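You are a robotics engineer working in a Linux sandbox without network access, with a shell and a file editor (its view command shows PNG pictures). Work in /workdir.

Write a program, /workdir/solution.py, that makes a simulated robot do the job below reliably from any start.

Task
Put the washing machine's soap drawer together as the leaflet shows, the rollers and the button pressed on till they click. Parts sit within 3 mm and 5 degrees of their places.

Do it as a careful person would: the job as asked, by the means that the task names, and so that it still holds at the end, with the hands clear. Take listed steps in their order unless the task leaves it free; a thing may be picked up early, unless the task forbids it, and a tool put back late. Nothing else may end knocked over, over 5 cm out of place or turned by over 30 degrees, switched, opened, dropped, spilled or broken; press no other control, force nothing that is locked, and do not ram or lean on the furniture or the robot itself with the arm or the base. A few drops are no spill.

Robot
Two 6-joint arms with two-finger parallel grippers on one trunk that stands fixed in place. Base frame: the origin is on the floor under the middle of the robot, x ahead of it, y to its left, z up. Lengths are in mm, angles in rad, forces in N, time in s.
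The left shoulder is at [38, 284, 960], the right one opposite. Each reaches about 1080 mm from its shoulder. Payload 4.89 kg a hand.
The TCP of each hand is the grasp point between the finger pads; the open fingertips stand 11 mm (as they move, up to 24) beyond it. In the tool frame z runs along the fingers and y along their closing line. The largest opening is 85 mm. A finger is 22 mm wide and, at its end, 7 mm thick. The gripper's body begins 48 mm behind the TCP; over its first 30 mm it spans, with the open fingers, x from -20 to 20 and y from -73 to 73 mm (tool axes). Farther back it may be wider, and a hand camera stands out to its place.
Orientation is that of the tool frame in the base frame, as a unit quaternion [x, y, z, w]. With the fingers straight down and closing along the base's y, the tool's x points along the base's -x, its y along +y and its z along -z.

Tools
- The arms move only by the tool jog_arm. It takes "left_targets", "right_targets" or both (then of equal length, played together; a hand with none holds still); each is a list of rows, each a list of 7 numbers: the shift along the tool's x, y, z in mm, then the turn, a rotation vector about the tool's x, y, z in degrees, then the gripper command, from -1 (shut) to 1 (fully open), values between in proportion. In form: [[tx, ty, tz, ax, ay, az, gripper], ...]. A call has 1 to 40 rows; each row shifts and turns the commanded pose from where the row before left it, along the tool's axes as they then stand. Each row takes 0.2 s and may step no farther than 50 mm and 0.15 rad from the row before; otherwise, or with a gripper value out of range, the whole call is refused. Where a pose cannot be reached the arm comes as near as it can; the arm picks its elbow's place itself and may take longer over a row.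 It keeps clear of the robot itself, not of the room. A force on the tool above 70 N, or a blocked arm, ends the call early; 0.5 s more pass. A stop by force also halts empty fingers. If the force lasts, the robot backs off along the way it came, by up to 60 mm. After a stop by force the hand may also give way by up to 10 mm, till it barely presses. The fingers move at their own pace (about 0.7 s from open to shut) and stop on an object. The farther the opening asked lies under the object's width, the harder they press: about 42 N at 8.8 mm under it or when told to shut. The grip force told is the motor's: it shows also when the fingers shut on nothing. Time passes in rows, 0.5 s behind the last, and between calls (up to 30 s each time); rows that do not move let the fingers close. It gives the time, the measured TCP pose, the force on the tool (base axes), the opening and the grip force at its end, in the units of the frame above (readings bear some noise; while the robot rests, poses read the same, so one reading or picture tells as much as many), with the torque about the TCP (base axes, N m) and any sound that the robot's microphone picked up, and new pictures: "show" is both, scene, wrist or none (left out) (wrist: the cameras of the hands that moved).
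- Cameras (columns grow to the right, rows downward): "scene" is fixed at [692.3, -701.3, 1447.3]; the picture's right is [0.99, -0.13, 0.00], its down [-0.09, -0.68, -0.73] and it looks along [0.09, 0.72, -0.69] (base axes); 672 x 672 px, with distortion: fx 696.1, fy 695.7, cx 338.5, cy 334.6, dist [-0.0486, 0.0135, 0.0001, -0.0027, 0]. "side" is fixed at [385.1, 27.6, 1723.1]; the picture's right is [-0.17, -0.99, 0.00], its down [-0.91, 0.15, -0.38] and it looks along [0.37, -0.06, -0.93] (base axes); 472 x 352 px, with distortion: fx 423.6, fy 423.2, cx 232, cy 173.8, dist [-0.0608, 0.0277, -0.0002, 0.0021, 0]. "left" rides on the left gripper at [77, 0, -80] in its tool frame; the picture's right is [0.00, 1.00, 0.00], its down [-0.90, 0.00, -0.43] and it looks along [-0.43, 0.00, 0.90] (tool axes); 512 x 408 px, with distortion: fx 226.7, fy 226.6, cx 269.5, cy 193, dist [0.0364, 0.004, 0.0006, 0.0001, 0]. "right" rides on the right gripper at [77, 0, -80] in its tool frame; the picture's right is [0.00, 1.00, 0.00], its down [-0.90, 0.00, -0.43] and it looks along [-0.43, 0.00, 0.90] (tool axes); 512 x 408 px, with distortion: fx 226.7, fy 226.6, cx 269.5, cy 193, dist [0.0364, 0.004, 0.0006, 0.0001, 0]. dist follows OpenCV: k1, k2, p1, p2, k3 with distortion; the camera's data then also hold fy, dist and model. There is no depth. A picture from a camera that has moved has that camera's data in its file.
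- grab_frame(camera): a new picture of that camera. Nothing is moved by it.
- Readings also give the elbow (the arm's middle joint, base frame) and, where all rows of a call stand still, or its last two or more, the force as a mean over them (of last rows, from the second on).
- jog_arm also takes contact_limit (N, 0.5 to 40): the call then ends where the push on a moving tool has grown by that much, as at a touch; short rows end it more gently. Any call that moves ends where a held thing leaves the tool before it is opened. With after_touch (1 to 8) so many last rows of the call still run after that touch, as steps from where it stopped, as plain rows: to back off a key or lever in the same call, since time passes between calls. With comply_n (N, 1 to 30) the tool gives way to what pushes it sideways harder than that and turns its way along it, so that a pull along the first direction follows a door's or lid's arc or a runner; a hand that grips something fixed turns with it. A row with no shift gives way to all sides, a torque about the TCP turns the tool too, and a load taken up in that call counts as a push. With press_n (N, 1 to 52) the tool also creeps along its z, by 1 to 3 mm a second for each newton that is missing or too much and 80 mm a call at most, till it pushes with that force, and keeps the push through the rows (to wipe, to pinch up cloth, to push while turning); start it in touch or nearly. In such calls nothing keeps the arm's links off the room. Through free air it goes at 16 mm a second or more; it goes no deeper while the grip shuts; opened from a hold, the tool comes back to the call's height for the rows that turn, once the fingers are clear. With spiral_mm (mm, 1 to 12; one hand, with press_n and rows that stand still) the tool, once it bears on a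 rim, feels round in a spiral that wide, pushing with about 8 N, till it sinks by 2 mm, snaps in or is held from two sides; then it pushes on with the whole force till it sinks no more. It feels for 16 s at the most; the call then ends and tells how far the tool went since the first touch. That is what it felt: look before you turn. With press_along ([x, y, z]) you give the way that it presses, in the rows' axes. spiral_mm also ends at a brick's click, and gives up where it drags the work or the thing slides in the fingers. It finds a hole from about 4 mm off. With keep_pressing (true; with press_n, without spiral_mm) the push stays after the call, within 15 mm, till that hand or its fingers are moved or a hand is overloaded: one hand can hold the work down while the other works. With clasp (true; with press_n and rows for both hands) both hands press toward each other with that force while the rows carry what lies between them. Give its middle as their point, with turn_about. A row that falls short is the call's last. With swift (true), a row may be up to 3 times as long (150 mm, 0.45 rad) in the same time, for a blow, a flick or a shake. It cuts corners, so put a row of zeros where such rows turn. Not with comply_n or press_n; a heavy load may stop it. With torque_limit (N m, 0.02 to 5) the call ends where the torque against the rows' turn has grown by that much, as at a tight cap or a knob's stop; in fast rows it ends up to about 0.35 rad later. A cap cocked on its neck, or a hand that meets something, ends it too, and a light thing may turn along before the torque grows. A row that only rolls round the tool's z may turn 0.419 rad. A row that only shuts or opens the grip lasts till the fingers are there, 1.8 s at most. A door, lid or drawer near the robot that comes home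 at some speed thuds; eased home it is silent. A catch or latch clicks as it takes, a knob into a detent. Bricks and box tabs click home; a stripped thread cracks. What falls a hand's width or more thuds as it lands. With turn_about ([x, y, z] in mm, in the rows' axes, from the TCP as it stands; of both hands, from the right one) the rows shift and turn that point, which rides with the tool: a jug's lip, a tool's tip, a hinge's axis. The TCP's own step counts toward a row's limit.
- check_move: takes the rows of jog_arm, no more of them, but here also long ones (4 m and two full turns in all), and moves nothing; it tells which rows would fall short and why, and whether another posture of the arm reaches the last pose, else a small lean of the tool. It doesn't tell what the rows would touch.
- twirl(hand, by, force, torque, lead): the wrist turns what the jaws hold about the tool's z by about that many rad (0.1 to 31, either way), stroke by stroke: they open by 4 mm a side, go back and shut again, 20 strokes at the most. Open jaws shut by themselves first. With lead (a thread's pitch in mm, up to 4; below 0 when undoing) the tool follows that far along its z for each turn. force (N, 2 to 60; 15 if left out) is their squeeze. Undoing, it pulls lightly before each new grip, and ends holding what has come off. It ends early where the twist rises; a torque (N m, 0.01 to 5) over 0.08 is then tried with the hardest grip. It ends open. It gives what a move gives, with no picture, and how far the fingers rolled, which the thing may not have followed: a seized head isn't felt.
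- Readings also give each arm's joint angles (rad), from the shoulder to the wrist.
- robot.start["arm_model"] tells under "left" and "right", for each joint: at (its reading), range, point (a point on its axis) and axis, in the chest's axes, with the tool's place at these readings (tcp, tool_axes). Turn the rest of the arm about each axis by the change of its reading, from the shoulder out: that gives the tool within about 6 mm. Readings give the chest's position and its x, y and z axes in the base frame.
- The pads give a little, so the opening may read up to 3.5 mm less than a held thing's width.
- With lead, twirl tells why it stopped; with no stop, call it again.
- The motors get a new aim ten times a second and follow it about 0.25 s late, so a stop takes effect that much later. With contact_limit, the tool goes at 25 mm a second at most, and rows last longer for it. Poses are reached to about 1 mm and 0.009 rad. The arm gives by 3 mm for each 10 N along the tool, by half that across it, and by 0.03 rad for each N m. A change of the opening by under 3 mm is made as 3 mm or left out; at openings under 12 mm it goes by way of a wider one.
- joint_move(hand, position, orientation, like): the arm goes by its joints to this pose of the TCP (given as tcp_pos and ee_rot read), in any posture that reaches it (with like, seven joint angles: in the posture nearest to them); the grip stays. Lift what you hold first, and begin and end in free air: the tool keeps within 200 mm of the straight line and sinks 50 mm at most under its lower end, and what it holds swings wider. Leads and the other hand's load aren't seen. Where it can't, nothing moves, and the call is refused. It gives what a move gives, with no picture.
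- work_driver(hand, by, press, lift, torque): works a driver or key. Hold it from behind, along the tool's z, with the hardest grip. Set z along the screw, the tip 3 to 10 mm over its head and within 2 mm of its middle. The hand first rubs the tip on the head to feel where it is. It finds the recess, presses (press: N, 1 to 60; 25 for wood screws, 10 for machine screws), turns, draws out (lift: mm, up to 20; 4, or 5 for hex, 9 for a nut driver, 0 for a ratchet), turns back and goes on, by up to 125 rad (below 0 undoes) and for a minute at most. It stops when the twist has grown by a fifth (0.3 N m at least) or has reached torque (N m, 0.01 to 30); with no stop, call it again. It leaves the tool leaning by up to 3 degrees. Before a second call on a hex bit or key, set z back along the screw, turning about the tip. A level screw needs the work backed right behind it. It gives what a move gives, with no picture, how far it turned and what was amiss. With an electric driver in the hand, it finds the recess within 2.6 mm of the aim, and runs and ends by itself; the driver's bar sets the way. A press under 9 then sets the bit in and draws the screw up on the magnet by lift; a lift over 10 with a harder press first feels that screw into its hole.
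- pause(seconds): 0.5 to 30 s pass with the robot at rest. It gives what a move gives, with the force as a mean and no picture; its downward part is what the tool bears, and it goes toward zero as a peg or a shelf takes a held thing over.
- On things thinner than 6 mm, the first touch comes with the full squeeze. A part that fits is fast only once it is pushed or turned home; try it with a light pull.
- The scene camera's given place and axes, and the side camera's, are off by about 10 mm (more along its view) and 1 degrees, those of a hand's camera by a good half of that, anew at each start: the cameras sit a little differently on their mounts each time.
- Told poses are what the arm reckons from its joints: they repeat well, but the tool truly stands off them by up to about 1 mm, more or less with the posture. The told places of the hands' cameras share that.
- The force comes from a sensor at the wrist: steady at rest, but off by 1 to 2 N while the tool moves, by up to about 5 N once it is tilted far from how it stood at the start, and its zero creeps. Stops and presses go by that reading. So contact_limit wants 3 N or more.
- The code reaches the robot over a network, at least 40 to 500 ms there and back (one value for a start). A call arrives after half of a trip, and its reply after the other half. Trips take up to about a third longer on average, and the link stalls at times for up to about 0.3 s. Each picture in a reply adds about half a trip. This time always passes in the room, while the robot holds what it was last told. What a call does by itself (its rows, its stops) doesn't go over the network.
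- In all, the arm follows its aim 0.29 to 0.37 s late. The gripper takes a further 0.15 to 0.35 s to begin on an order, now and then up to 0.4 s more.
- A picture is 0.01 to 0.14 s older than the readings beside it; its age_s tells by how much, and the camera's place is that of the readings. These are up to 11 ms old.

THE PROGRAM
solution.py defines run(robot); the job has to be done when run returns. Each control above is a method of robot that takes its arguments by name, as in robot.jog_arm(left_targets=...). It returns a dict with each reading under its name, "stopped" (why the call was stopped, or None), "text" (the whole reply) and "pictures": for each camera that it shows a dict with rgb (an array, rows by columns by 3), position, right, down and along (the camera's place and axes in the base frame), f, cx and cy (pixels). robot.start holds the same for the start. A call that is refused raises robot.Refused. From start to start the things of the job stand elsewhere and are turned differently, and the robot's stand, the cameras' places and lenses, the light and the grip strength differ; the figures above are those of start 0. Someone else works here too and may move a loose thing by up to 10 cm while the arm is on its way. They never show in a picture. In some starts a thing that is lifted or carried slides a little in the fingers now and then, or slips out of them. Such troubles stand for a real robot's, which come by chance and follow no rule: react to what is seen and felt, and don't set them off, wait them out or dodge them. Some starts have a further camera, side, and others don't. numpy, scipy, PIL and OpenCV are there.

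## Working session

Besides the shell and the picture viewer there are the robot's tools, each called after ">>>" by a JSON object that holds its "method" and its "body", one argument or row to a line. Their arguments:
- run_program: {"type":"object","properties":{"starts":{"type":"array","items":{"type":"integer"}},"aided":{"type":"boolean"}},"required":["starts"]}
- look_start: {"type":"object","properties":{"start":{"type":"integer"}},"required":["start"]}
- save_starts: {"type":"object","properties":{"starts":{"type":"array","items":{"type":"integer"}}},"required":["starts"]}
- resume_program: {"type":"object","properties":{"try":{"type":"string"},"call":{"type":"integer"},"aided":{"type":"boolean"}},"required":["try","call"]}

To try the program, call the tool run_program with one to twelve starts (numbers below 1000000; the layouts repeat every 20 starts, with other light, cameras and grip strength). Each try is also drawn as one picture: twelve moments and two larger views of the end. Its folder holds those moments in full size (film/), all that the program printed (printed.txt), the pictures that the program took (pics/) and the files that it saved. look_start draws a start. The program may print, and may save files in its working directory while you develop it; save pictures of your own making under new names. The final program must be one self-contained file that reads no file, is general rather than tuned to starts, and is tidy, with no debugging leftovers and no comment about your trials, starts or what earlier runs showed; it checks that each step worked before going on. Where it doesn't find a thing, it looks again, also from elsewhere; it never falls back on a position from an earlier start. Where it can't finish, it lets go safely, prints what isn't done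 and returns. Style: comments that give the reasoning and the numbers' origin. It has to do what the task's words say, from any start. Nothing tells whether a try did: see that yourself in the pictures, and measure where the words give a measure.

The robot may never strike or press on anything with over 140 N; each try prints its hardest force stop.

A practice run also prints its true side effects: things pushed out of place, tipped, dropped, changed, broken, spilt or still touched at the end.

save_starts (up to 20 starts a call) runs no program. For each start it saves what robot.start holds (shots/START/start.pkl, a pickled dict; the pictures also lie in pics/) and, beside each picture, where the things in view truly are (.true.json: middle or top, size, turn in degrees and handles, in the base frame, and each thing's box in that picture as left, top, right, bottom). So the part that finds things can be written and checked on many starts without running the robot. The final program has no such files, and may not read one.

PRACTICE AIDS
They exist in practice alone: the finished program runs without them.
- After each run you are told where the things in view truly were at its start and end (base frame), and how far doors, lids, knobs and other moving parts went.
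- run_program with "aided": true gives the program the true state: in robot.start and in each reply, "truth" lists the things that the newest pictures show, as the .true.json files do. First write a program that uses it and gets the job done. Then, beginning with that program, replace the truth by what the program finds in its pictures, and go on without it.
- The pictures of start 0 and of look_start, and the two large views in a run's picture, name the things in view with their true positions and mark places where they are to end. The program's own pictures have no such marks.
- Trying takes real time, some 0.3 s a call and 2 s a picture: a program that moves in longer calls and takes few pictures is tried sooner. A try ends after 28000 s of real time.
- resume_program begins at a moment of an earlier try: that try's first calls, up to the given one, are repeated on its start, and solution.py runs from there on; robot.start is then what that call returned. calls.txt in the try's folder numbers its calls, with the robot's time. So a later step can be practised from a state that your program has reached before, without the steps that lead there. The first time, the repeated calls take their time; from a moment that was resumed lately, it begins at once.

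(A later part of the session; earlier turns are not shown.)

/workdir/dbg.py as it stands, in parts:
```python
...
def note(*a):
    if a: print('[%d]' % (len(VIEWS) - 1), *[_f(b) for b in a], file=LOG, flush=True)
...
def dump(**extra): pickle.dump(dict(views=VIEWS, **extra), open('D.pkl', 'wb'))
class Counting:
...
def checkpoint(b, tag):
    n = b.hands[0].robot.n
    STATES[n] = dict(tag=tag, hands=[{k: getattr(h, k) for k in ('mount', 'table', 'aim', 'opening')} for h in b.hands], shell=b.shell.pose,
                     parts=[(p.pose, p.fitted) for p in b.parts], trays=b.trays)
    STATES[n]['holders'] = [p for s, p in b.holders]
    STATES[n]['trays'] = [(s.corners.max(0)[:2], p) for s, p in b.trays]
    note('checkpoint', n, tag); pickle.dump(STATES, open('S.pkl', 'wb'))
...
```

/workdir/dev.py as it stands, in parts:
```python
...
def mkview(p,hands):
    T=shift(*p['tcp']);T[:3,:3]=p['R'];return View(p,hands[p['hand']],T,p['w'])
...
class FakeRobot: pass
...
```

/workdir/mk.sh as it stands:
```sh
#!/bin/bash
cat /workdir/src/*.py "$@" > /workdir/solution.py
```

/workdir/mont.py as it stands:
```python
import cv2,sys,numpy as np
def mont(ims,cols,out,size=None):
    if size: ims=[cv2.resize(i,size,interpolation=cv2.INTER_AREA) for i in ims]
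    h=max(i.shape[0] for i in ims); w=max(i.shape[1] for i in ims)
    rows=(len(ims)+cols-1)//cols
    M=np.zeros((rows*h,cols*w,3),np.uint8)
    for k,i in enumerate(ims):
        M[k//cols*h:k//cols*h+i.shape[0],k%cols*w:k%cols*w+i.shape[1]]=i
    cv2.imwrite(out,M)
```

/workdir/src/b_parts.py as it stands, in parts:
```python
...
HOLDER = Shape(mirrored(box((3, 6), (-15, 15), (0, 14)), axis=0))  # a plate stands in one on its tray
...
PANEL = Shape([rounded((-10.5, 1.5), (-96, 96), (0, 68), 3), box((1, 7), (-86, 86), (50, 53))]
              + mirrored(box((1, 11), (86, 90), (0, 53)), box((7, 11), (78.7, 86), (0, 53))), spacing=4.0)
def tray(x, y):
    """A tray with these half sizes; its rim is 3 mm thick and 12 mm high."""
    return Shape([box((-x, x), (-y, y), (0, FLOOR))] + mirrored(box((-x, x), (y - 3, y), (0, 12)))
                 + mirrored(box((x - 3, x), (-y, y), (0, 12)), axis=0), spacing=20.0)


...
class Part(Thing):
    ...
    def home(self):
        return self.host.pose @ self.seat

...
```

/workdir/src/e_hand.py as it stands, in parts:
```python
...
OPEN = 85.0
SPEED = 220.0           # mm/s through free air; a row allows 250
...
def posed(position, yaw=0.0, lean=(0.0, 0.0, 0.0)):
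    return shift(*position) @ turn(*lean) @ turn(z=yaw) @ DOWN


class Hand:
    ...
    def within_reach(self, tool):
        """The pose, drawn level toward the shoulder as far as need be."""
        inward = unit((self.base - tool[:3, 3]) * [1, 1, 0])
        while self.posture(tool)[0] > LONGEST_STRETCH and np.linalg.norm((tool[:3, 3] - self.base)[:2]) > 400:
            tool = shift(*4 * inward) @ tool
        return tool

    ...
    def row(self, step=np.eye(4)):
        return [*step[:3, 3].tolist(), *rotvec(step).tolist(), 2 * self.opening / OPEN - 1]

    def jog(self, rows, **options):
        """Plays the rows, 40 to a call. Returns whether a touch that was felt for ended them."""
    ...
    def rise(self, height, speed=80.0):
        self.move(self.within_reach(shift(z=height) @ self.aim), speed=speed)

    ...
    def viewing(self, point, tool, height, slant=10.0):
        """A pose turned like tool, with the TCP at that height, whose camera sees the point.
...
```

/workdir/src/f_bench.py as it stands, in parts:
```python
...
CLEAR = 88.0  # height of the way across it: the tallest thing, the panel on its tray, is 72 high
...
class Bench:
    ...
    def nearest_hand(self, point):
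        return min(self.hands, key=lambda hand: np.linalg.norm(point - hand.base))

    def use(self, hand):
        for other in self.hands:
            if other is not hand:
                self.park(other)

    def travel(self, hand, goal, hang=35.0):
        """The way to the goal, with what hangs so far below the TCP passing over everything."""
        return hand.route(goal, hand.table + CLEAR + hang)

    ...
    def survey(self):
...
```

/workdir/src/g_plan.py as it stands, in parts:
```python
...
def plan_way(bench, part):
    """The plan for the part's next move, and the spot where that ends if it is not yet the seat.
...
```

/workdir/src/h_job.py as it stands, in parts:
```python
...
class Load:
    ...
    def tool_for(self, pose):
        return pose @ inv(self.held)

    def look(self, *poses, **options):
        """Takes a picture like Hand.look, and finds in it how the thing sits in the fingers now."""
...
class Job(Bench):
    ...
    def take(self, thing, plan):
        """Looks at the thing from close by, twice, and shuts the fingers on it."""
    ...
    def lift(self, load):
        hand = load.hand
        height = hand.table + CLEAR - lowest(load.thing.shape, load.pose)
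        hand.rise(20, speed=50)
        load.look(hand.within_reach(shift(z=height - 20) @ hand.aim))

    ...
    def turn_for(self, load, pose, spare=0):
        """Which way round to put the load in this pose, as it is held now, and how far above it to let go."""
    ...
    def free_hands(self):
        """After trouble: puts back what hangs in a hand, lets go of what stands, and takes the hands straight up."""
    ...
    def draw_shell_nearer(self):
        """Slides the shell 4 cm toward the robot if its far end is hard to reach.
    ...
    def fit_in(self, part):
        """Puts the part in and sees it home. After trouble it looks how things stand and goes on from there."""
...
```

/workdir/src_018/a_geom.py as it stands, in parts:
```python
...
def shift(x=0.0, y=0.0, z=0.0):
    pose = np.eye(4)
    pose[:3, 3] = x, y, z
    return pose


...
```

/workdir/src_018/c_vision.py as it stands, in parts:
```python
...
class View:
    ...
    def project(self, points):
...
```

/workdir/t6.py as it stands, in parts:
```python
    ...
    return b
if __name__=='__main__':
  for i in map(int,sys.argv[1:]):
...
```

View /workdir/v/a.png

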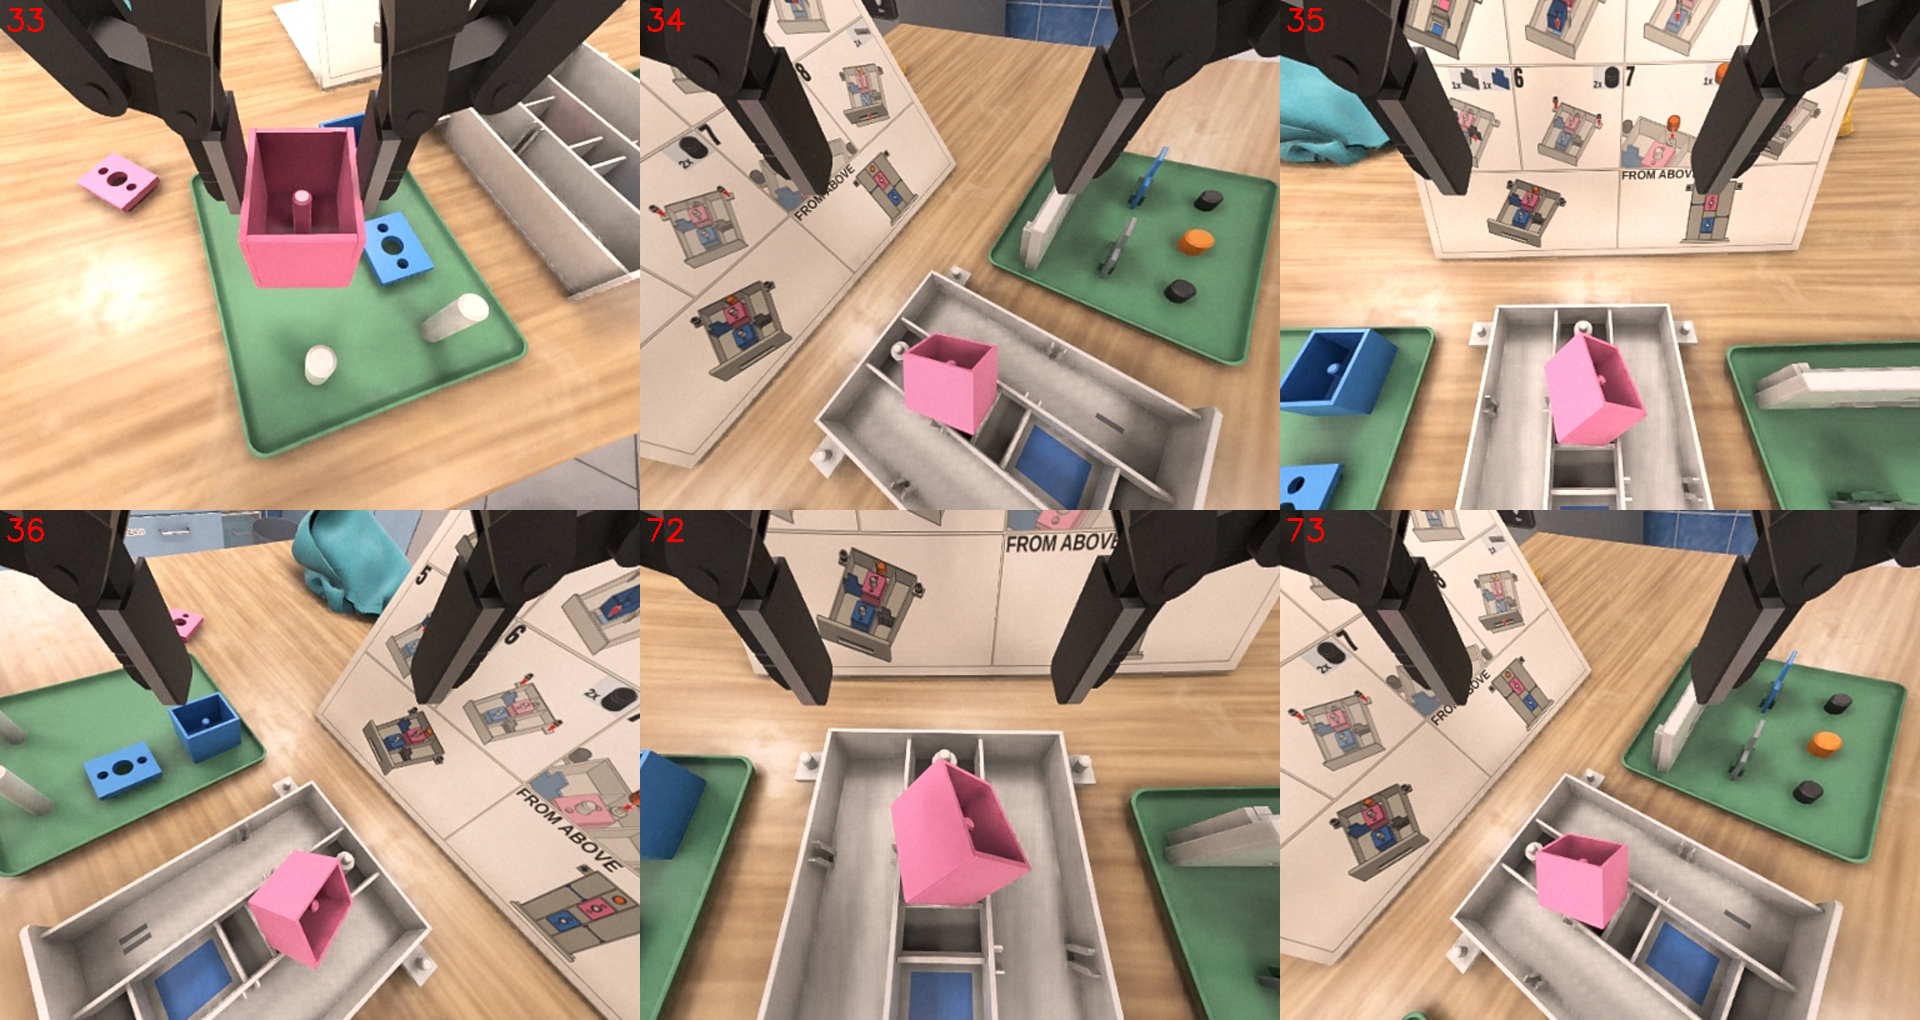

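```bash
cd /workdir && rm -rf src_020 && cp -r src src_020 && cat > exp8.py <<'EOF'
def wide(b,hand,point,height):
    return [hand.viewing(point, posed(point, yaw, lean), hand.table + height, 6) for yaw, lean in ((40,(-18,-8,0)),(0,(0,-24,0)),(-40,(18,-8,0)),(0,(0,8,0)))]
def run(robot):
    b=Job(Counting(robot));t0=time.time();drops=[]
    rng=np.random.default_rng(int(robot.start['pictures']['scene']['rgb'].astype(int).sum()))
    try:
        b.survey();b.draw_shell_nearer()
        mode=rng.integers(3)
        for k,p in enumerate(b.parts):
            try:
                if k<2 and (mode or k==0 and rng.random()<0.3) or mode and k==2+mode-1:
                    checkpoint(b,p.name);b.fit_in(p);continue
                if p.host is not b.shell and not p.host.fitted: p.host,p.seat=b.shell,p.host.seat@p.seat
                checkpoint(b,p.name)
                plan,stop=plan_way(b,p);hand=plan.hand
                load=b.take(p,plan);b.lift(load)
                like,_=b.turn_for(load,p.home,p.spare)
                high=max(p.entry+15,hand.table+CLEAR-p.home[2,3])
                goal=hand.within_reach(load.tool_for(shift(z=high)@p.home@like))
                rows=hand.rows(b.travel(hand,goal,load.hang),SPEED)
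                n=int(min(rng.uniform(0,1.25),1)*len(rows))
                hand.opening=min(OPEN,load.width+14)
                rows=(rows+[hand.row()]*4)[:n+4]
                for r in rows[max(n-1,0):]: r[6]=2*hand.opening/OPEN-1
                try: hand.jog(rows)
                except Trouble as e: note('drop stop',e)
                near=load.pose;b.load=None;p.pose=None;p.handled=True
                hand.rise(45)
                hand=b.nearest_hand(near[:3,3]);b.use(hand);hand.opening=OPEN
                point=np.r_[near[:2,3],hand.table+20]
                vs=[hand.look(*b.travel(hand,q)).index for q in wide(b,hand,point,170)]
                drops.append(dict(k=k,near=near,views=vs,shell=b.shell.pose,parts=[(q.pose,q.fitted) for q in b.parts],trays=[(s.corners.max(0)[:2],q) for s,q in b.trays],holders=[q for s,q in b.holders],table=hand.table,share=n/len(rows)))
                note('DROP',p.name,near,n,len(rows))
            except Trouble as e:
                note('TROUBLE',p.name,e);b.free_hands()
    except Trouble as e: print('TROUBLE',e)
    finally: dump(mounts={h.name:h.mount for h in b.hands},shell=b.shell.pose,drops=drops)
    print('real',round(time.time()-t0),'drops',len(drops))
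EOF
./mk.sh dbg.py exp8.py && python3 -c "import solution" && rm -f log.txt; df -h /workdir | tail -1; du -sh runs
```

```text
/dev/vda        252G  7.4G   74G  10% /
5.6G	runs
```

>>> {"method": "run_program", "body": {
  "starts": [0,1,2,4,12,15,106,111],
  "aided": true
}}

```text
start 0: the program ran to its end; ended at 600 s after 234 calls; force stops 0; side effects: none; picture: runs/021_start0/film.png
truly, at the start (base frame, mm): soap drawer shell middle [810.0, -39.0, 765.0], turned -89.0 degrees; blue softener insert middle [814.0, 146.0, 766.0], turned -95.0 degrees; white siphon tube middle [656.0, 160.0, 774.0], turned -95.0 degrees; blue softener cover middle [726.0, 154.0, 750.0], turned -95.0 degrees; pink bleach insert middle [872.0, 338.0, 762.0], turned 92.0 degrees; white siphon tube middle [664.0, 250.0, 774.0], turned -95.0 degrees; pink bleach cover middle [734.0, 244.0, 750.0], turned -95.0 degrees; blue liquid flap middle [749.0, -330.0, 772.0], turned -91.0 degrees; grey prewash comb middle [750.0, -230.0, 772.0], turned -91.0 degrees; white front panel middle [818.0, -281.0, 778.0], turned -91.0 degrees; black guide roller middle [690.0, -220.0, 751.0], turned -91.0 degrees; black guide roller middle [689.0, -340.0, 751.0], turned -91.0 degrees; orange release button middle [689.0, -280.0, 752.0], turned -91.0 degrees; cup tray middle [744.0, 198.0, 746.0], turned -95.0 degrees; panel tray middle [749.0, -280.0, 749.0], turned -91.0 degrees
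truly, at the end (base frame, mm): soap drawer shell middle [809.0, -39.0, 765.0], turned -89.0 degrees; blue softener insert middle [760.0, -40.0, 766.0], turned -89.0 degrees; white siphon tube middle [731.0, 65.0, 748.0], turned -121.0 degrees; blue softener cover middle [760.0, -40.0, 788.0], turned -89.0 degrees; pink bleach insert middle [846.0, -39.0, 766.0], turned 91.0 degrees; white siphon tube middle [760.0, -41.0, 780.0], turned -113.0 degrees; pink bleach cover middle [784.0, 124.0, 755.0], turned 49.0 degrees; blue liquid flap middle [782.0, -314.0, 746.0], turned -165.0 degrees; grey prewash comb middle [786.0, -147.0, 755.0], turned -22.0 degrees; white front panel middle [798.0, -235.0, 787.0], turned -88.0 degrees; black guide roller middle [837.0, -158.0, 747.0], turned -23.0 degrees; black guide roller middle [875.0, -2.0, 751.0], turned 134.0 degrees; orange release button middle [697.0, -286.0, 752.0], turned -77.0 degrees; panel tray middle [749.0, -280.0, 749.0], turned -91.0 degrees; soap drawer leaflet middle [1077.0, -51.0, 873.0], turned -89.0 degrees; cup tray middle [744.0, 198.0, 746.0], turned -95.0 degrees
real 856 drops 9

start 1: the program ran to its end; ended at 500 s after 228 calls; force stops 0; side effects: soap roller1 on the floor; picture: runs/021_start1/film.png
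truly, at the start (base frame, mm): soap drawer shell middle [695.0, 21.0, 765.0], turned -179.0 degrees; blue softener insert middle [824.0, 215.0, 766.0], turned -90.0 degrees; white siphon tube middle [666.0, 215.0, 774.0], turned -90.0 degrees; blue softener cover middle [736.0, 215.0, 750.0], turned -90.0 degrees; pink bleach insert middle [686.0, 407.0, 762.0], turned 83.0 degrees; white siphon tube middle [666.0, 305.0, 774.0], turned -90.0 degrees; pink bleach cover middle [795.0, 314.0, 750.0], turned 165.0 degrees; blue liquid flap middle [751.0, -281.0, 772.0], turned -94.0 degrees; grey prewash comb middle [758.0, -181.0, 772.0], turned -94.0 degrees; white front panel middle [823.0, -236.0, 778.0], turned -94.0 degrees; black guide roller middle [698.0, -167.0, 751.0], turned -94.0 degrees; black guide roller middle [691.0, -287.0, 751.0], turned -94.0 degrees; orange release button middle [694.0, -227.0, 752.0], turned -94.0 degrees; cup tray middle [750.0, 260.0, 746.0], turned -90.0 degrees; panel tray middle [754.0, -231.0, 749.0], turned -94.0 degrees
truly, at the end (base frame, mm): soap drawer shell middle [694.0, 21.0, 765.0], turned -179.0 degrees; blue softener insert middle [693.0, 70.0, 766.0], turned 1.0 degrees; white siphon tube middle [670.0, 173.0, 774.0], turned -79.0 degrees; blue softener cover middle [786.0, 235.0, 750.0], turned 93.0 degrees; pink bleach insert middle [695.0, -15.0, 766.0], turned 1.0 degrees; white siphon tube middle [694.0, 70.0, 780.0], turned -95.0 degrees; pink bleach cover middle [743.0, 104.0, 765.0], turned -89.0 degrees; blue liquid flap middle [679.0, -149.0, 746.0], turned -4.0 degrees; grey prewash comb middle [699.0, 31.0, 779.0], turned -1.0 degrees; white front panel middle [798.0, -207.0, 764.0], turned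 -91.0 degrees; black guide roller middle [733.0, -103.0, 749.0], turned -169.0 degrees; black guide roller middle [23.0, -386.0, 9.0], turned -112.0 degrees; orange release button middle [690.0, -137.0, 756.0], turned -82.0 degrees; panel tray middle [754.0, -231.0, 749.0], turned -94.0 degrees; soap drawer leaflet middle [1070.0, 70.0, 873.0], turned -85.0 degrees; cup tray middle [750.0, 260.0, 746.0], turned -90.0 degrees
real 754 drops 9

start 2: the program ran to its end; ended at 421 s after 168 calls; force stops 0; side effects: none; picture: runs/021_start2/film.png
truly, at the start (base frame, mm): soap drawer shell middle [751.0, -30.0, 765.0], turned -89.0 degrees; blue softener insert middle [830.0, 151.0, 766.0], turned -92.0 degrees; white siphon tube middle [672.0, 157.0, 774.0], turned -92.0 degrees; blue softener cover middle [742.0, 154.0, 750.0], turned -92.0 degrees; pink bleach insert middle [724.0, 375.0, 762.0], turned -38.0 degrees; white siphon tube middle [675.0, 247.0, 774.0], turned -92.0 degrees; pink bleach cover middle [899.0, 318.0, 747.0], turned 51.0 degrees; blue liquid flap middle [723.0, -329.0, 772.0], turned -92.0 degrees; grey prewash comb middle [726.0, -229.0, 772.0], turned -92.0 degrees; white front panel middle [793.0, -281.0, 778.0], turned -92.0 degrees; black guide roller middle [667.0, -217.0, 751.0], turned -92.0 degrees; black guide roller middle [662.0, -336.0, 751.0], turned -92.0 degrees; orange release button middle [665.0, -277.0, 752.0], turned -92.0 degrees; cup tray middle [758.0, 199.0, 746.0], turned -92.0 degrees; panel tray middle [725.0, -279.0, 749.0], turned -92.0 degrees
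truly, at the end (base frame, mm): soap drawer shell middle [751.0, -30.0, 765.0], turned -89.0 degrees; blue softener insert middle [806.0, 177.0, 766.0], turned 142.0 degrees; white siphon tube middle [780.0, -35.0, 769.0], turned -148.0 degrees; blue softener cover middle [706.0, 12.0, 765.0], turned 91.0 degrees; pink bleach insert middle [673.0, 213.0, 770.0], turned 31.0 degrees; white siphon tube middle [631.0, 293.0, 757.0], turned 90.0 degrees; pink bleach cover middle [804.0, 80.0, 753.0], turned -5.0 degrees; blue liquid flap middle [743.0, -83.0, 764.0], turned 14.0 degrees; grey prewash comb middle [724.0, -270.0, 768.0], turned 156.0 degrees; white front panel middle [716.0, -139.0, 787.0], turned -62.0 degrees; black guide roller middle [816.0, 24.0, 751.0], turned 35.0 degrees; black guide roller middle [638.0, -355.0, 751.0], turned -82.0 degrees; orange release button middle [692.0, -243.0, 752.0], turned -92.0 degrees; panel tray middle [724.0, -279.0, 749.0], turned -92.0 degrees; cup tray middle [758.0, 199.0, 746.0], turned -92.0 degrees; soap drawer leaflet middle [1057.0, -59.0, 873.0], turned -92.0 degrees
real 603 drops 10

start 4: the program ran to its end; ended at 546 s after 224 calls; force stops 0; side effects: none; picture: runs/021_start4/film.png
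truly, at the start (base frame, mm): soap drawer shell middle [749.0, 64.0, 765.0], turned 80.0 degrees; blue softener insert middle [874.0, 265.0, 766.0], turned -90.0 degrees; white siphon tube middle [716.0, 265.0, 774.0], turned -90.0 degrees; blue softener cover middle [786.0, 265.0, 750.0], turned -90.0 degrees; pink bleach insert middle [789.0, 463.0, 762.0], turned 123.0 degrees; white siphon tube middle [716.0, 355.0, 774.0], turned -90.0 degrees; pink bleach cover middle [786.0, 355.0, 750.0], turned -90.0 degrees; blue liquid flap middle [800.0, -230.0, 772.0], turned -90.0 degrees; grey prewash comb middle [800.0, -130.0, 772.0], turned -90.0 degrees; white front panel middle [869.0, -180.0, 778.0], turned -90.0 degrees; black guide roller middle [740.0, -120.0, 751.0], turned -90.0 degrees; black guide roller middle [740.0, -240.0, 751.0], turned -90.0 degrees; orange release button middle [740.0, -180.0, 752.0], turned -90.0 degrees; cup tray middle [800.0, 310.0, 746.0], turned -90.0 degrees; panel tray middle [800.0, -180.0, 749.0], turned -90.0 degrees
truly, at the end (base frame, mm): soap drawer shell middle [749.0, 65.0, 765.0], turned 80.0 degrees; blue softener insert middle [799.0, 57.0, 766.0], turned -100.0 degrees; white siphon tube middle [715.0, 129.0, 774.0], turned -92.0 degrees; blue softener cover middle [799.0, 58.0, 804.0], turned -99.0 degrees; pink bleach insert middle [714.0, 70.0, 766.0], turned 80.0 degrees; white siphon tube middle [799.0, 56.0, 780.0], turned -116.0 degrees; pink bleach cover middle [715.0, 73.0, 792.0], turned -100.0 degrees; blue liquid flap middle [710.0, 26.0, 789.0], turned -98.0 degrees; grey prewash comb middle [669.0, -128.0, 748.0], turned 171.0 degrees; white front panel middle [812.0, -176.0, 764.0],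 turned -33.0 degrees; black guide roller middle [708.0, -143.0, 751.0], turned -120.0 degrees; black guide roller middle [676.0, 90.0, 753.0], turned -93.0 degrees; orange release button middle [725.0, -171.0, 752.0], turned -79.0 degrees; panel tray middle [800.0, -180.0, 749.0], turned -90.0 degrees; soap drawer leaflet middle [1080.0, 102.0, 873.0], turned -96.0 degrees; cup tray middle [800.0, 310.0, 746.0], turned -90.0 degrees
real 780 drops 8

start 12: the program ran to its end; ended at 572 s after 220 calls; force stops 0; side effects: soap panel on the floor; picture: runs/021_start12/film.png
truly, at the start (base frame, mm): soap drawer shell middle [729.0, 17.0, 765.0], turned -91.0 degrees; blue softener insert middle [814.0, 219.0, 766.0], turned -86.0 degrees; white siphon tube middle [656.0, 208.0, 774.0], turned -86.0 degrees; blue softener cover middle [726.0, 213.0, 750.0], turned -86.0 degrees; pink bleach insert middle [807.0, 309.0, 766.0], turned -86.0 degrees; white siphon tube middle [650.0, 298.0, 774.0], turned -86.0 degrees; pink bleach cover middle [731.0, 322.0, 750.0], turned -4.0 degrees; blue liquid flap middle [759.0, -283.0, 772.0], turned -82.0 degrees; grey prewash comb middle [746.0, -184.0, 772.0], turned -82.0 degrees; white front panel middle [821.0, -225.0, 778.0], turned -82.0 degrees; black guide roller middle [685.0, -182.0, 751.0], turned -82.0 degrees; black guide roller middle [701.0, -301.0, 751.0], turned -82.0 degrees; orange release button middle [693.0, -242.0, 752.0], turned -82.0 degrees; panel tray middle [753.0, -234.0, 749.0], turned -82.0 degrees; cup tray middle [737.0, 259.0, 746.0], turned -86.0 degrees
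truly, at the end (base frame, mm): soap drawer shell middle [729.0, 17.0, 765.0], turned -91.0 degrees; blue softener insert middle [680.0, 18.0, 766.0], turned -91.0 degrees; white siphon tube middle [767.0, 16.0, 780.0], turned -97.0 degrees; blue softener cover middle [680.0, 40.0, 794.0], turned -95.0 degrees; pink bleach insert middle [766.0, 16.0, 766.0], turned -91.0 degrees; white siphon tube middle [676.0, 70.0, 774.0], turned -95.0 degrees; pink bleach cover middle [766.0, 65.0, 759.0], turned -91.0 degrees; blue liquid flap middle [783.0, -282.0, 754.0], turned -172.0 degrees; grey prewash comb middle [760.0, -94.0, 742.0], turned -73.0 degrees; white front panel middle [366.0, -771.0, 11.0], turned 80.0 degrees; black guide roller middle [682.0, -182.0, 751.0], turned -83.0 degrees; black guide roller middle [704.0, -192.0, 751.0], turned 46.0 degrees; orange release button middle [725.0, -169.0, 752.0], turned -87.0 degrees; cup tray middle [737.0, 259.0, 746.0], turned -86.0 degrees; panel tray middle [753.0, -236.0, 749.0], turned -82.0 degrees; soap drawer leaflet middle [1061.0, 13.0, 873.0], turned -96.0 degrees
real 804 drops 8

start 15: the program ran to its end; ended at 628 s after 269 calls; force stops 0; side effects: none; picture: runs/021_start15/film.png
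truly, at the start (base frame, mm): soap drawer shell middle [806.0, 119.0, 765.0], turned -90.0 degrees; blue softener insert middle [824.0, 315.0, 766.0], turned -90.0 degrees; white siphon tube middle [666.0, 315.0, 774.0], turned -90.0 degrees; blue softener cover middle [736.0, 315.0, 750.0], turned -90.0 degrees; pink bleach insert middle [724.0, 395.0, 766.0], turned 71.0 degrees; white siphon tube middle [666.0, 405.0, 774.0], turned -90.0 degrees; pink bleach cover middle [883.0, 520.0, 747.0], turned -51.0 degrees; blue liquid flap middle [747.0, -173.0, 772.0], turned -87.0 degrees; grey prewash comb middle [743.0, -73.0, 772.0], turned -87.0 degrees; white front panel middle [813.0, -120.0, 778.0], turned -87.0 degrees; black guide roller middle [682.0, -66.0, 751.0], turned -87.0 degrees; black guide roller middle [688.0, -186.0, 751.0], turned -87.0 degrees; orange release button middle [685.0, -126.0, 752.0], turned -87.0 degrees; cup tray middle [750.0, 360.0, 746.0], turned -90.0 degrees; panel tray middle [745.0, -123.0, 749.0], turned -87.0 degrees
truly, at the end (base frame, mm): soap drawer shell middle [767.0, 119.0, 765.0], turned -89.0 degrees; blue softener insert middle [717.0, 118.0, 766.0], turned -89.0 degrees; white siphon tube middle [767.0, 173.0, 774.0], turned -109.0 degrees; blue softener cover middle [730.0, 220.0, 747.0], turned -88.0 degrees; pink bleach insert middle [803.0, 119.0, 766.0], turned 91.0 degrees; white siphon tube middle [718.0, 118.0, 780.0], turned -118.0 degrees; pink bleach cover middle [791.0, 305.0, 750.0], turned 88.0 degrees; blue liquid flap middle [699.0, 5.0, 749.0], turned 36.0 degrees; grey prewash comb middle [770.0, -37.0, 751.0], turned -30.0 degrees; white front panel middle [698.0, -47.0, 774.0],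 turned -94.0 degrees; black guide roller middle [796.0, 14.0, 747.0], turned -125.0 degrees; black guide roller middle [770.0, 5.0, 749.0], turned -64.0 degrees; orange release button middle [691.0, -57.0, 752.0], turned -61.0 degrees; cup tray middle [750.0, 360.0, 746.0], turned -90.0 degrees; panel tray middle [743.0, -123.0, 749.0], turned -87.0 degrees; soap drawer leaflet middle [1059.0, 82.0, 873.0], turned -88.0 degrees
real 904 drops 9

start 106: the program ran to its end; ended at 501 s after 224 calls; force stops 0; side effects: none; picture: runs/021_start106/film.png
truly, at the start (base frame, mm): soap drawer shell middle [767.0, 37.0, 765.0], turned -89.0 degrees; blue softener insert middle [824.0, 215.0, 766.0], turned -90.0 degrees; white siphon tube middle [666.0, 215.0, 774.0], turned -90.0 degrees; blue softener cover middle [736.0, 215.0, 750.0], turned -90.0 degrees; pink bleach insert middle [747.0, 417.0, 762.0], turned 156.0 degrees; white siphon tube middle [666.0, 305.0, 774.0], turned -90.0 degrees; pink bleach cover middle [736.0, 305.0, 750.0], turned -90.0 degrees; blue liquid flap middle [777.0, -275.0, 772.0], turned -85.0 degrees; grey prewash comb middle [768.0, -176.0, 772.0], turned -85.0 degrees; white front panel middle [841.0, -220.0, 778.0], turned -85.0 degrees; black guide roller middle [707.0, -171.0, 751.0], turned -85.0 degrees; black guide roller middle [718.0, -291.0, 751.0], turned -85.0 degrees; orange release button middle [713.0, -231.0, 752.0], turned -85.0 degrees; panel tray middle [772.0, -226.0, 749.0], turned -85.0 degrees; cup tray middle [750.0, 260.0, 746.0], turned -90.0 degrees
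truly, at the end (base frame, mm): soap drawer shell middle [767.0, 38.0, 765.0], turned -88.0 degrees; blue softener insert middle [718.0, 36.0, 766.0], turned -88.0 degrees; white siphon tube middle [735.0, 130.0, 748.0], turned -86.0 degrees; blue softener cover middle [736.0, 216.0, 750.0], turned -88.0 degrees; pink bleach insert middle [804.0, 39.0, 766.0], turned 92.0 degrees; white siphon tube middle [804.0, 39.0, 780.0], turned -99.0 degrees; pink bleach cover middle [767.0, 177.0, 758.0], turned -82.0 degrees; blue liquid flap middle [802.0, -208.0, 746.0], turned -27.0 degrees; grey prewash comb middle [755.0, -81.0, 768.0], turned -90.0 degrees; white front panel middle [605.0, 17.0, 751.0], turned -88.0 degrees; black guide roller middle [726.0, -134.0, 751.0], turned -78.0 degrees; black guide roller middle [812.0, -131.0, 751.0], turned -17.0 degrees; orange release button middle [758.0, -202.0, 752.0], turned -52.0 degrees; cup tray middle [750.0, 260.0, 746.0], turned -90.0 degrees; panel tray middle [772.0, -226.0, 749.0], turned -85.0 degrees; soap drawer leaflet middle [1057.0, 65.0, 873.0], turned -99.0 degrees
real 752 drops 8

start 111: the program ran to its end; ended at 538 s after 202 calls; force stops 0; side effects: soap panel on the floor; picture: runs/021_start111/film.png
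truly, at the start (base frame, mm): soap drawer shell middle [732.0, -16.0, 765.0], turned -91.0 degrees; blue softener insert middle [824.0, 165.0, 766.0], turned -90.0 degrees; white siphon tube middle [666.0, 165.0, 774.0], turned -90.0 degrees; blue softener cover middle [736.0, 165.0, 750.0], turned -90.0 degrees; pink bleach insert middle [729.0, 241.0, 766.0], turned -17.0 degrees; white siphon tube middle [666.0, 255.0, 774.0], turned -90.0 degrees; pink bleach cover middle [797.0, 381.0, 747.0], turned -40.0 degrees; blue liquid flap middle [720.0, -330.0, 772.0], turned -82.0 degrees; grey prewash comb middle [707.0, -231.0, 772.0], turned -82.0 degrees; white front panel middle [781.0, -272.0, 778.0], turned -82.0 degrees; black guide roller middle [646.0, -229.0, 751.0], turned -82.0 degrees; black guide roller middle [662.0, -348.0, 751.0], turned -82.0 degrees; orange release button middle [654.0, -289.0, 752.0], turned -82.0 degrees; panel tray middle [713.0, -281.0, 749.0], turned -82.0 degrees; cup tray middle [750.0, 210.0, 746.0], turned -90.0 degrees
truly, at the end (base frame, mm): soap drawer shell middle [729.0, 2.0, 765.0], turned -88.0 degrees; blue softener insert middle [737.0, 54.0, 788.0], turned -88.0 degrees; white siphon tube middle [735.0, 143.0, 760.0], turned 161.0 degrees; blue softener cover middle [737.0, 180.0, 750.0], turned -92.0 degrees; pink bleach insert middle [766.0, 3.0, 766.0], turned -88.0 degrees; white siphon tube middle [682.0, -3.0, 774.0], turned -113.0 degrees; pink bleach cover middle [802.0, 144.0, 751.0], turned -55.0 degrees; blue liquid flap middle [769.0, 10.0, 788.0], turned -168.0 degrees; grey prewash comb middle [673.0, -134.0, 742.0], turned 179.0 degrees; white front panel middle [325.0, 43.0, 11.0],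 turned -92.0 degrees; black guide roller middle [826.0, 43.0, 751.0], turned 120.0 degrees; black guide roller middle [861.0, -196.0, 749.0], turned -152.0 degrees; orange release button middle [777.0, -90.0, 748.0], turned 99.0 degrees; cup tray middle [750.0, 210.0, 746.0], turned -90.0 degrees; panel tray middle [713.0, -281.0, 749.0], turned -82.0 degrees; soap drawer leaflet middle [1052.0, -21.0, 873.0], turned -97.0 degrees
real 747 drops 10
```

```bash
cd /workdir && ls runs | grep 021 && cat > dr.py <<'EOF'
from dev import *
NAMES=['pink bleach insert','blue softener insert','white siphon tube','white siphon tube','pink bleach cover','blue softener cover','grey prewash comb','blue liquid flap','black guide roller','black guide roller','orange release button','white front panel']
def cases(prefix='021'):
    for r in sorted(glob.glob(f'/workdir/runs/{prefix}*')):
        run=r.split('/')[-1];D=pickle.load(open(r+'/D.pkl','rb'))
        fr=FakeRobot();fr.start=pickle.load(open(f'/workdir/shots/{int(run.split("start")[1])%20}/start.pkl','rb'))
        for d in D['drops']:
            b=Job(fr);hs={h.name:h for h in b.hands}
            for n,h in hs.items(): h.mount=D['mounts'][n];h.table=d['table']
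            b.shell.pose=d['shell'];b.trays=[(tray(*c),p) for c,p in d['trays']];b.holders=[(HOLDER,p) for p in d['holders']]
            for p,(pose,f) in zip(b.parts,d['parts']): p.pose,p.fitted=pose,f
            part=b.parts[d['k']];part.handled=True
            views=[mkview(D['views'][i],hs) for i in d['views']]
            T=[t for i in d['views'][::-1] for t in D['views'][i]['truth'] or [] if t['name']==NAMES[d['k']]]
            before=[t['centre'] for v in D['views'][:d['views'][0]-1] for t in v['truth'] or [] if t['name']==NAMES[d['k']]]
            T=[t for t in T if not any(np.abs(np.subtract(t['centre'],c)).max()<1.5 for c in before)] or T
            t=min(T,key=lambda t:np.linalg.norm(np.subtract(t['centre'][:2],d['near'][:2,3]))) if T else None
            yield run,b,part,views,d,t
if __name__=='__main__':
    ims=[]
    for n,(run,b,part,views,d,t) in enumerate(cases()):
        print(n,run[4:],part.name[:13],'%.2f'%d['share'],t and (t['centre'],'tilt',t['tilt'],'off %.0f'%np.linalg.norm(np.subtract(t['centre'][:2],d['near'][:2,3]))))
        c=np.array(t['centre'] if t else np.r_[d['near'][:2,3],750.],float);v=views[1]
        q=v.project(c[None])[0];s=90 if part.shape is PANEL else 50
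        im=cv2.resize(cv2.getRectSubPix(v.rgb[:,:,::-1].astype(np.uint8),(2*s,2*s),(float(np.clip(q[0],0,511)),float(np.clip(q[1],0,407)))),(200,200),interpolation=cv2.INTER_CUBIC)[::-1,::-1]
        ims.append(cv2.putText(np.ascontiguousarray(im),str(n),(3,18),0,0.6,(0,0,255),2))
    mont(ims,10,'/workdir/v/a.png')
EOF
python3 dr.py
```

```text
021_start0
021_start1
021_start106
021_start111
021_start12
021_start15
021_start2
021_start4
0 start0 tube in the p 0.43 ([731.0, 65.0, 748.0], 'tilt', 90, 'off 154')
1 start0 pink cover 0.43 ([784.0, 124.0, 755.0], 'tilt', 172, 'off 137')
2 start0 blue cover 0.56 ([760.0, -40.0, 788.0], 'tilt', 0, 'off 1')
3 start0 comb 0.33 ([790.0, -147.0, 749.0], 'tilt', 102, 'off 57')
4 start0 flap 0.20 ([782.0, -314.0, 746.0], 'tilt', 90, 'off 175')
5 start0 left roller 0.71 ([875.0, -2.0, 751.0], 'tilt', 180, 'off 61')
6 start0 right roller 0.67 ([837.0, -158.0, 747.0], 'tilt', 0, 'off 73')
7 start0 button 0.00 ([697.0, -287.0, 752.0], 'tilt', 0, 'off 161')
8 start0 panel 0.00 ([798.0, -235.0, 787.0], 'tilt', 3, 'off 104')
9 start1 tube in the p 0.20 ([670.0, 173.0, 774.0], 'tilt', 0, 'off 152')
10 start1 pink cover 0.76 ([743.0, 104.0, 765.0], 'tilt', 146, 'off 64')
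11 start1 blue cover 0.56 ([786.0, 235.0, 750.0], 'tilt', 180, 'off 153')
12 start1 comb 0.75 ([699.0, 31.0, 779.0], 'tilt', 66, 'off 56')
13 start1 flap 0.20 ([679.0, -149.0, 746.0], 'tilt', 90, 'off 74')
14 start1 left roller 0.43 ([733.0, -103.0, 749.0], 'tilt', 90, 'off 63')
15 start1 right roller 0.50 ([23.0, -386.0, 9.0], 'tilt', 90, 'off 659')
16 start1 button 0.60 ([690.0, -137.0, 756.0], 'tilt', 0, 'off 42')
17 start1 panel 0.20 ([798.0, -207.0, 764.0], 'tilt', 82, 'off 143')
18 start106 tube in the b 0.33 ([676.0, 126.0, 769.0], 'tilt', 36, 'off 99')
19 start106 pink cover 0.43 ([767.0, 176.0, 758.0], 'tilt', 2, 'off 141')
20 start106 comb 0.43 ([755.0, -81.0, 768.0], 'tilt', 0, 'off 69')
21 start106 flap 0.00 ([802.0, -208.0, 746.0], 'tilt', 90, 'off 96')
22 start106 left roller 0.00 ([726.0, -134.0, 751.0], 'tilt', 0, 'off 109')
23 start106 right roller 0.67 ([812.0, -131.0, 751.0], 'tilt', 0, 'off 96')
24 start106 button 0.20 ([758.0, -202.0, 752.0], 'tilt', 180, 'off 149')
25 start106 panel 0.67 ([605.0, 17.0, 751.0], 'tilt', 90, 'off 51')
26 start111 blue insert 0.50 ([741.0, 34.0, 788.0], 'tilt', 37, 'off 77')
27 start111 tube in the p 0.43 ([735.0, 142.0, 765.0], 'tilt', 90, 'off 160')
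28 start111 tube in the b 0.64 ([683.0, -18.0, 774.0], 'tilt', 0, 'off 4')
29 start111 pink cover 0.60 ([802.0, 144.0, 751.0], 'tilt', 2, 'off 163')
30 start111 comb 0.00 ([673.0, -134.0, 742.0], 'tilt', 90, 'off 78')
31 start111 flap 0.69 ([759.0, -14.0, 808.0], 'tilt', 141, 'off 50')
32 start111 left roller 0.69 ([826.0, 43.0, 751.0], 'tilt', 180, 'off 33')
33 start111 right roller 0.75 ([861.0, -196.0, 749.0], 'tilt', 90, 'off 96')
34 start111 button 0.50 ([777.0, -90.0, 748.0], 'tilt', 180, 'off 86')
35 start111 panel 0.67 ([325.0, 43.0, 11.0], 'tilt', 90, 'off 297')
36 start12 tube in the b 0.60 ([676.0, 70.0, 774.0], 'tilt', 0, 'off 52')
37 start12 pink cover 0.73 ([766.0, 65.0, 759.0], 'tilt', 31, 'off 49')
38 start12 blue cover 0.56 ([680.0, 21.0, 792.0], 'tilt', 9, 'off 3')
39 start12 comb 0.33 ([760.0, -94.0, 742.0], 'tilt', 90, 'off 80')
40 start12 flap 0.50 ([782.0, -281.0, 754.0], 'tilt', 90, 'off 309')
41 start12 left roller 0.43 ([703.0, -191.0, 751.0], 'tilt', 180, 'off 169')
42 start12 button 0.33 ([725.0, -168.0, 752.0], 'tilt', 0, 'off 166')
43 start12 panel 0.60 ([366.0, -771.0, 11.0], 'tilt', 90, 'off 829')
44 start15 tube in the p 0.50 ([767.0, 173.0, 774.0], 'tilt', 0, 'off 65')
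45 start15 pink cover 0.67 ([791.0, 304.0, 750.0], 'tilt', 180, 'off 186')
46 start15 blue cover 0.33 ([730.0, 220.0, 747.0], 'tilt', 0, 'off 103')
47 start15 comb 0.33 ([771.0, -37.0, 751.0], 'tilt', 80, 'off 109')
48 start15 flap 0.50 ([700.0, 5.0, 749.0], 'tilt', 74, 'off 157')
49 start15 left roller 0.56 ([770.0, 5.0, 749.0], 'tilt', 90, 'off 148')
50 start15 right roller 0.67 ([796.0, 14.0, 747.0], 'tilt', 0, 'off 66')
51 start15 button 0.33 ([714.0, -85.0, 752.0], 'tilt', 0, 'off 176')
52 start15 panel 0.43 ([698.0, -47.0, 774.0], 'tilt', 89, 'off 172')
53 start2 pink insert 0.33 ([673.0, 213.0, 770.0], 'tilt', 90, 'off 121')
54 start2 blue insert 0.00 ([806.0, 177.0, 766.0], 'tilt', 90, 'off 160')
55 start2 tube in the p 0.56 ([779.0, -35.0, 769.0], 'tilt', 50, 'off 11')
56 start2 pink cover 0.75 ([804.0, 80.0, 753.0], 'tilt', 18, 'off 71')
57 start2 blue cover 0.50 ([706.0, 11.0, 765.0], 'tilt', 132, 'off 42')
58 start2 comb 0.00 ([725.0, -266.0, 768.0], 'tilt', 90, 'off 186')
59 start2 flap 0.64 ([738.0, -83.0, 764.0], 'tilt', 49, 'off 114')
60 start2 left roller 0.78 ([816.0, 24.0, 751.0], 'tilt', 0, 'off 48')
61 start2 button 0.20 ([692.0, -243.0, 752.0], 'tilt', 0, 'off 148')
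62 start2 panel 0.43 ([716.0, -139.0, 787.0], 'tilt', 92, 'off 96')
63 start4 tube in the p 0.43 ([715.0, 129.0, 774.0], 'tilt', 0, 'off 59')
64 start4 pink cover 0.67 ([715.0, 72.0, 792.0], 'tilt', 9, 'off 3')
65 start4 blue cover 0.56 ([799.0, 58.0, 804.0], 'tilt', 45, 'off 2')
66 start4 comb 0.33 ([729.0, -100.0, 755.0], 'tilt', 90, 'off 217')
67 start4 flap 0.64 ([710.0, 26.0, 789.0], 'tilt', 46, 'off 6')
68 start4 right roller 0.67 ([676.0, 90.0, 753.0], 'tilt', 90, 'off 81')
69 start4 button 0.20 ([734.0, -159.0, 752.0], 'tilt', 0, 'off 173')
70 start4 panel 0.60 ([812.0, -176.0, 764.0], 'tilt', 107, 'off 116')
```

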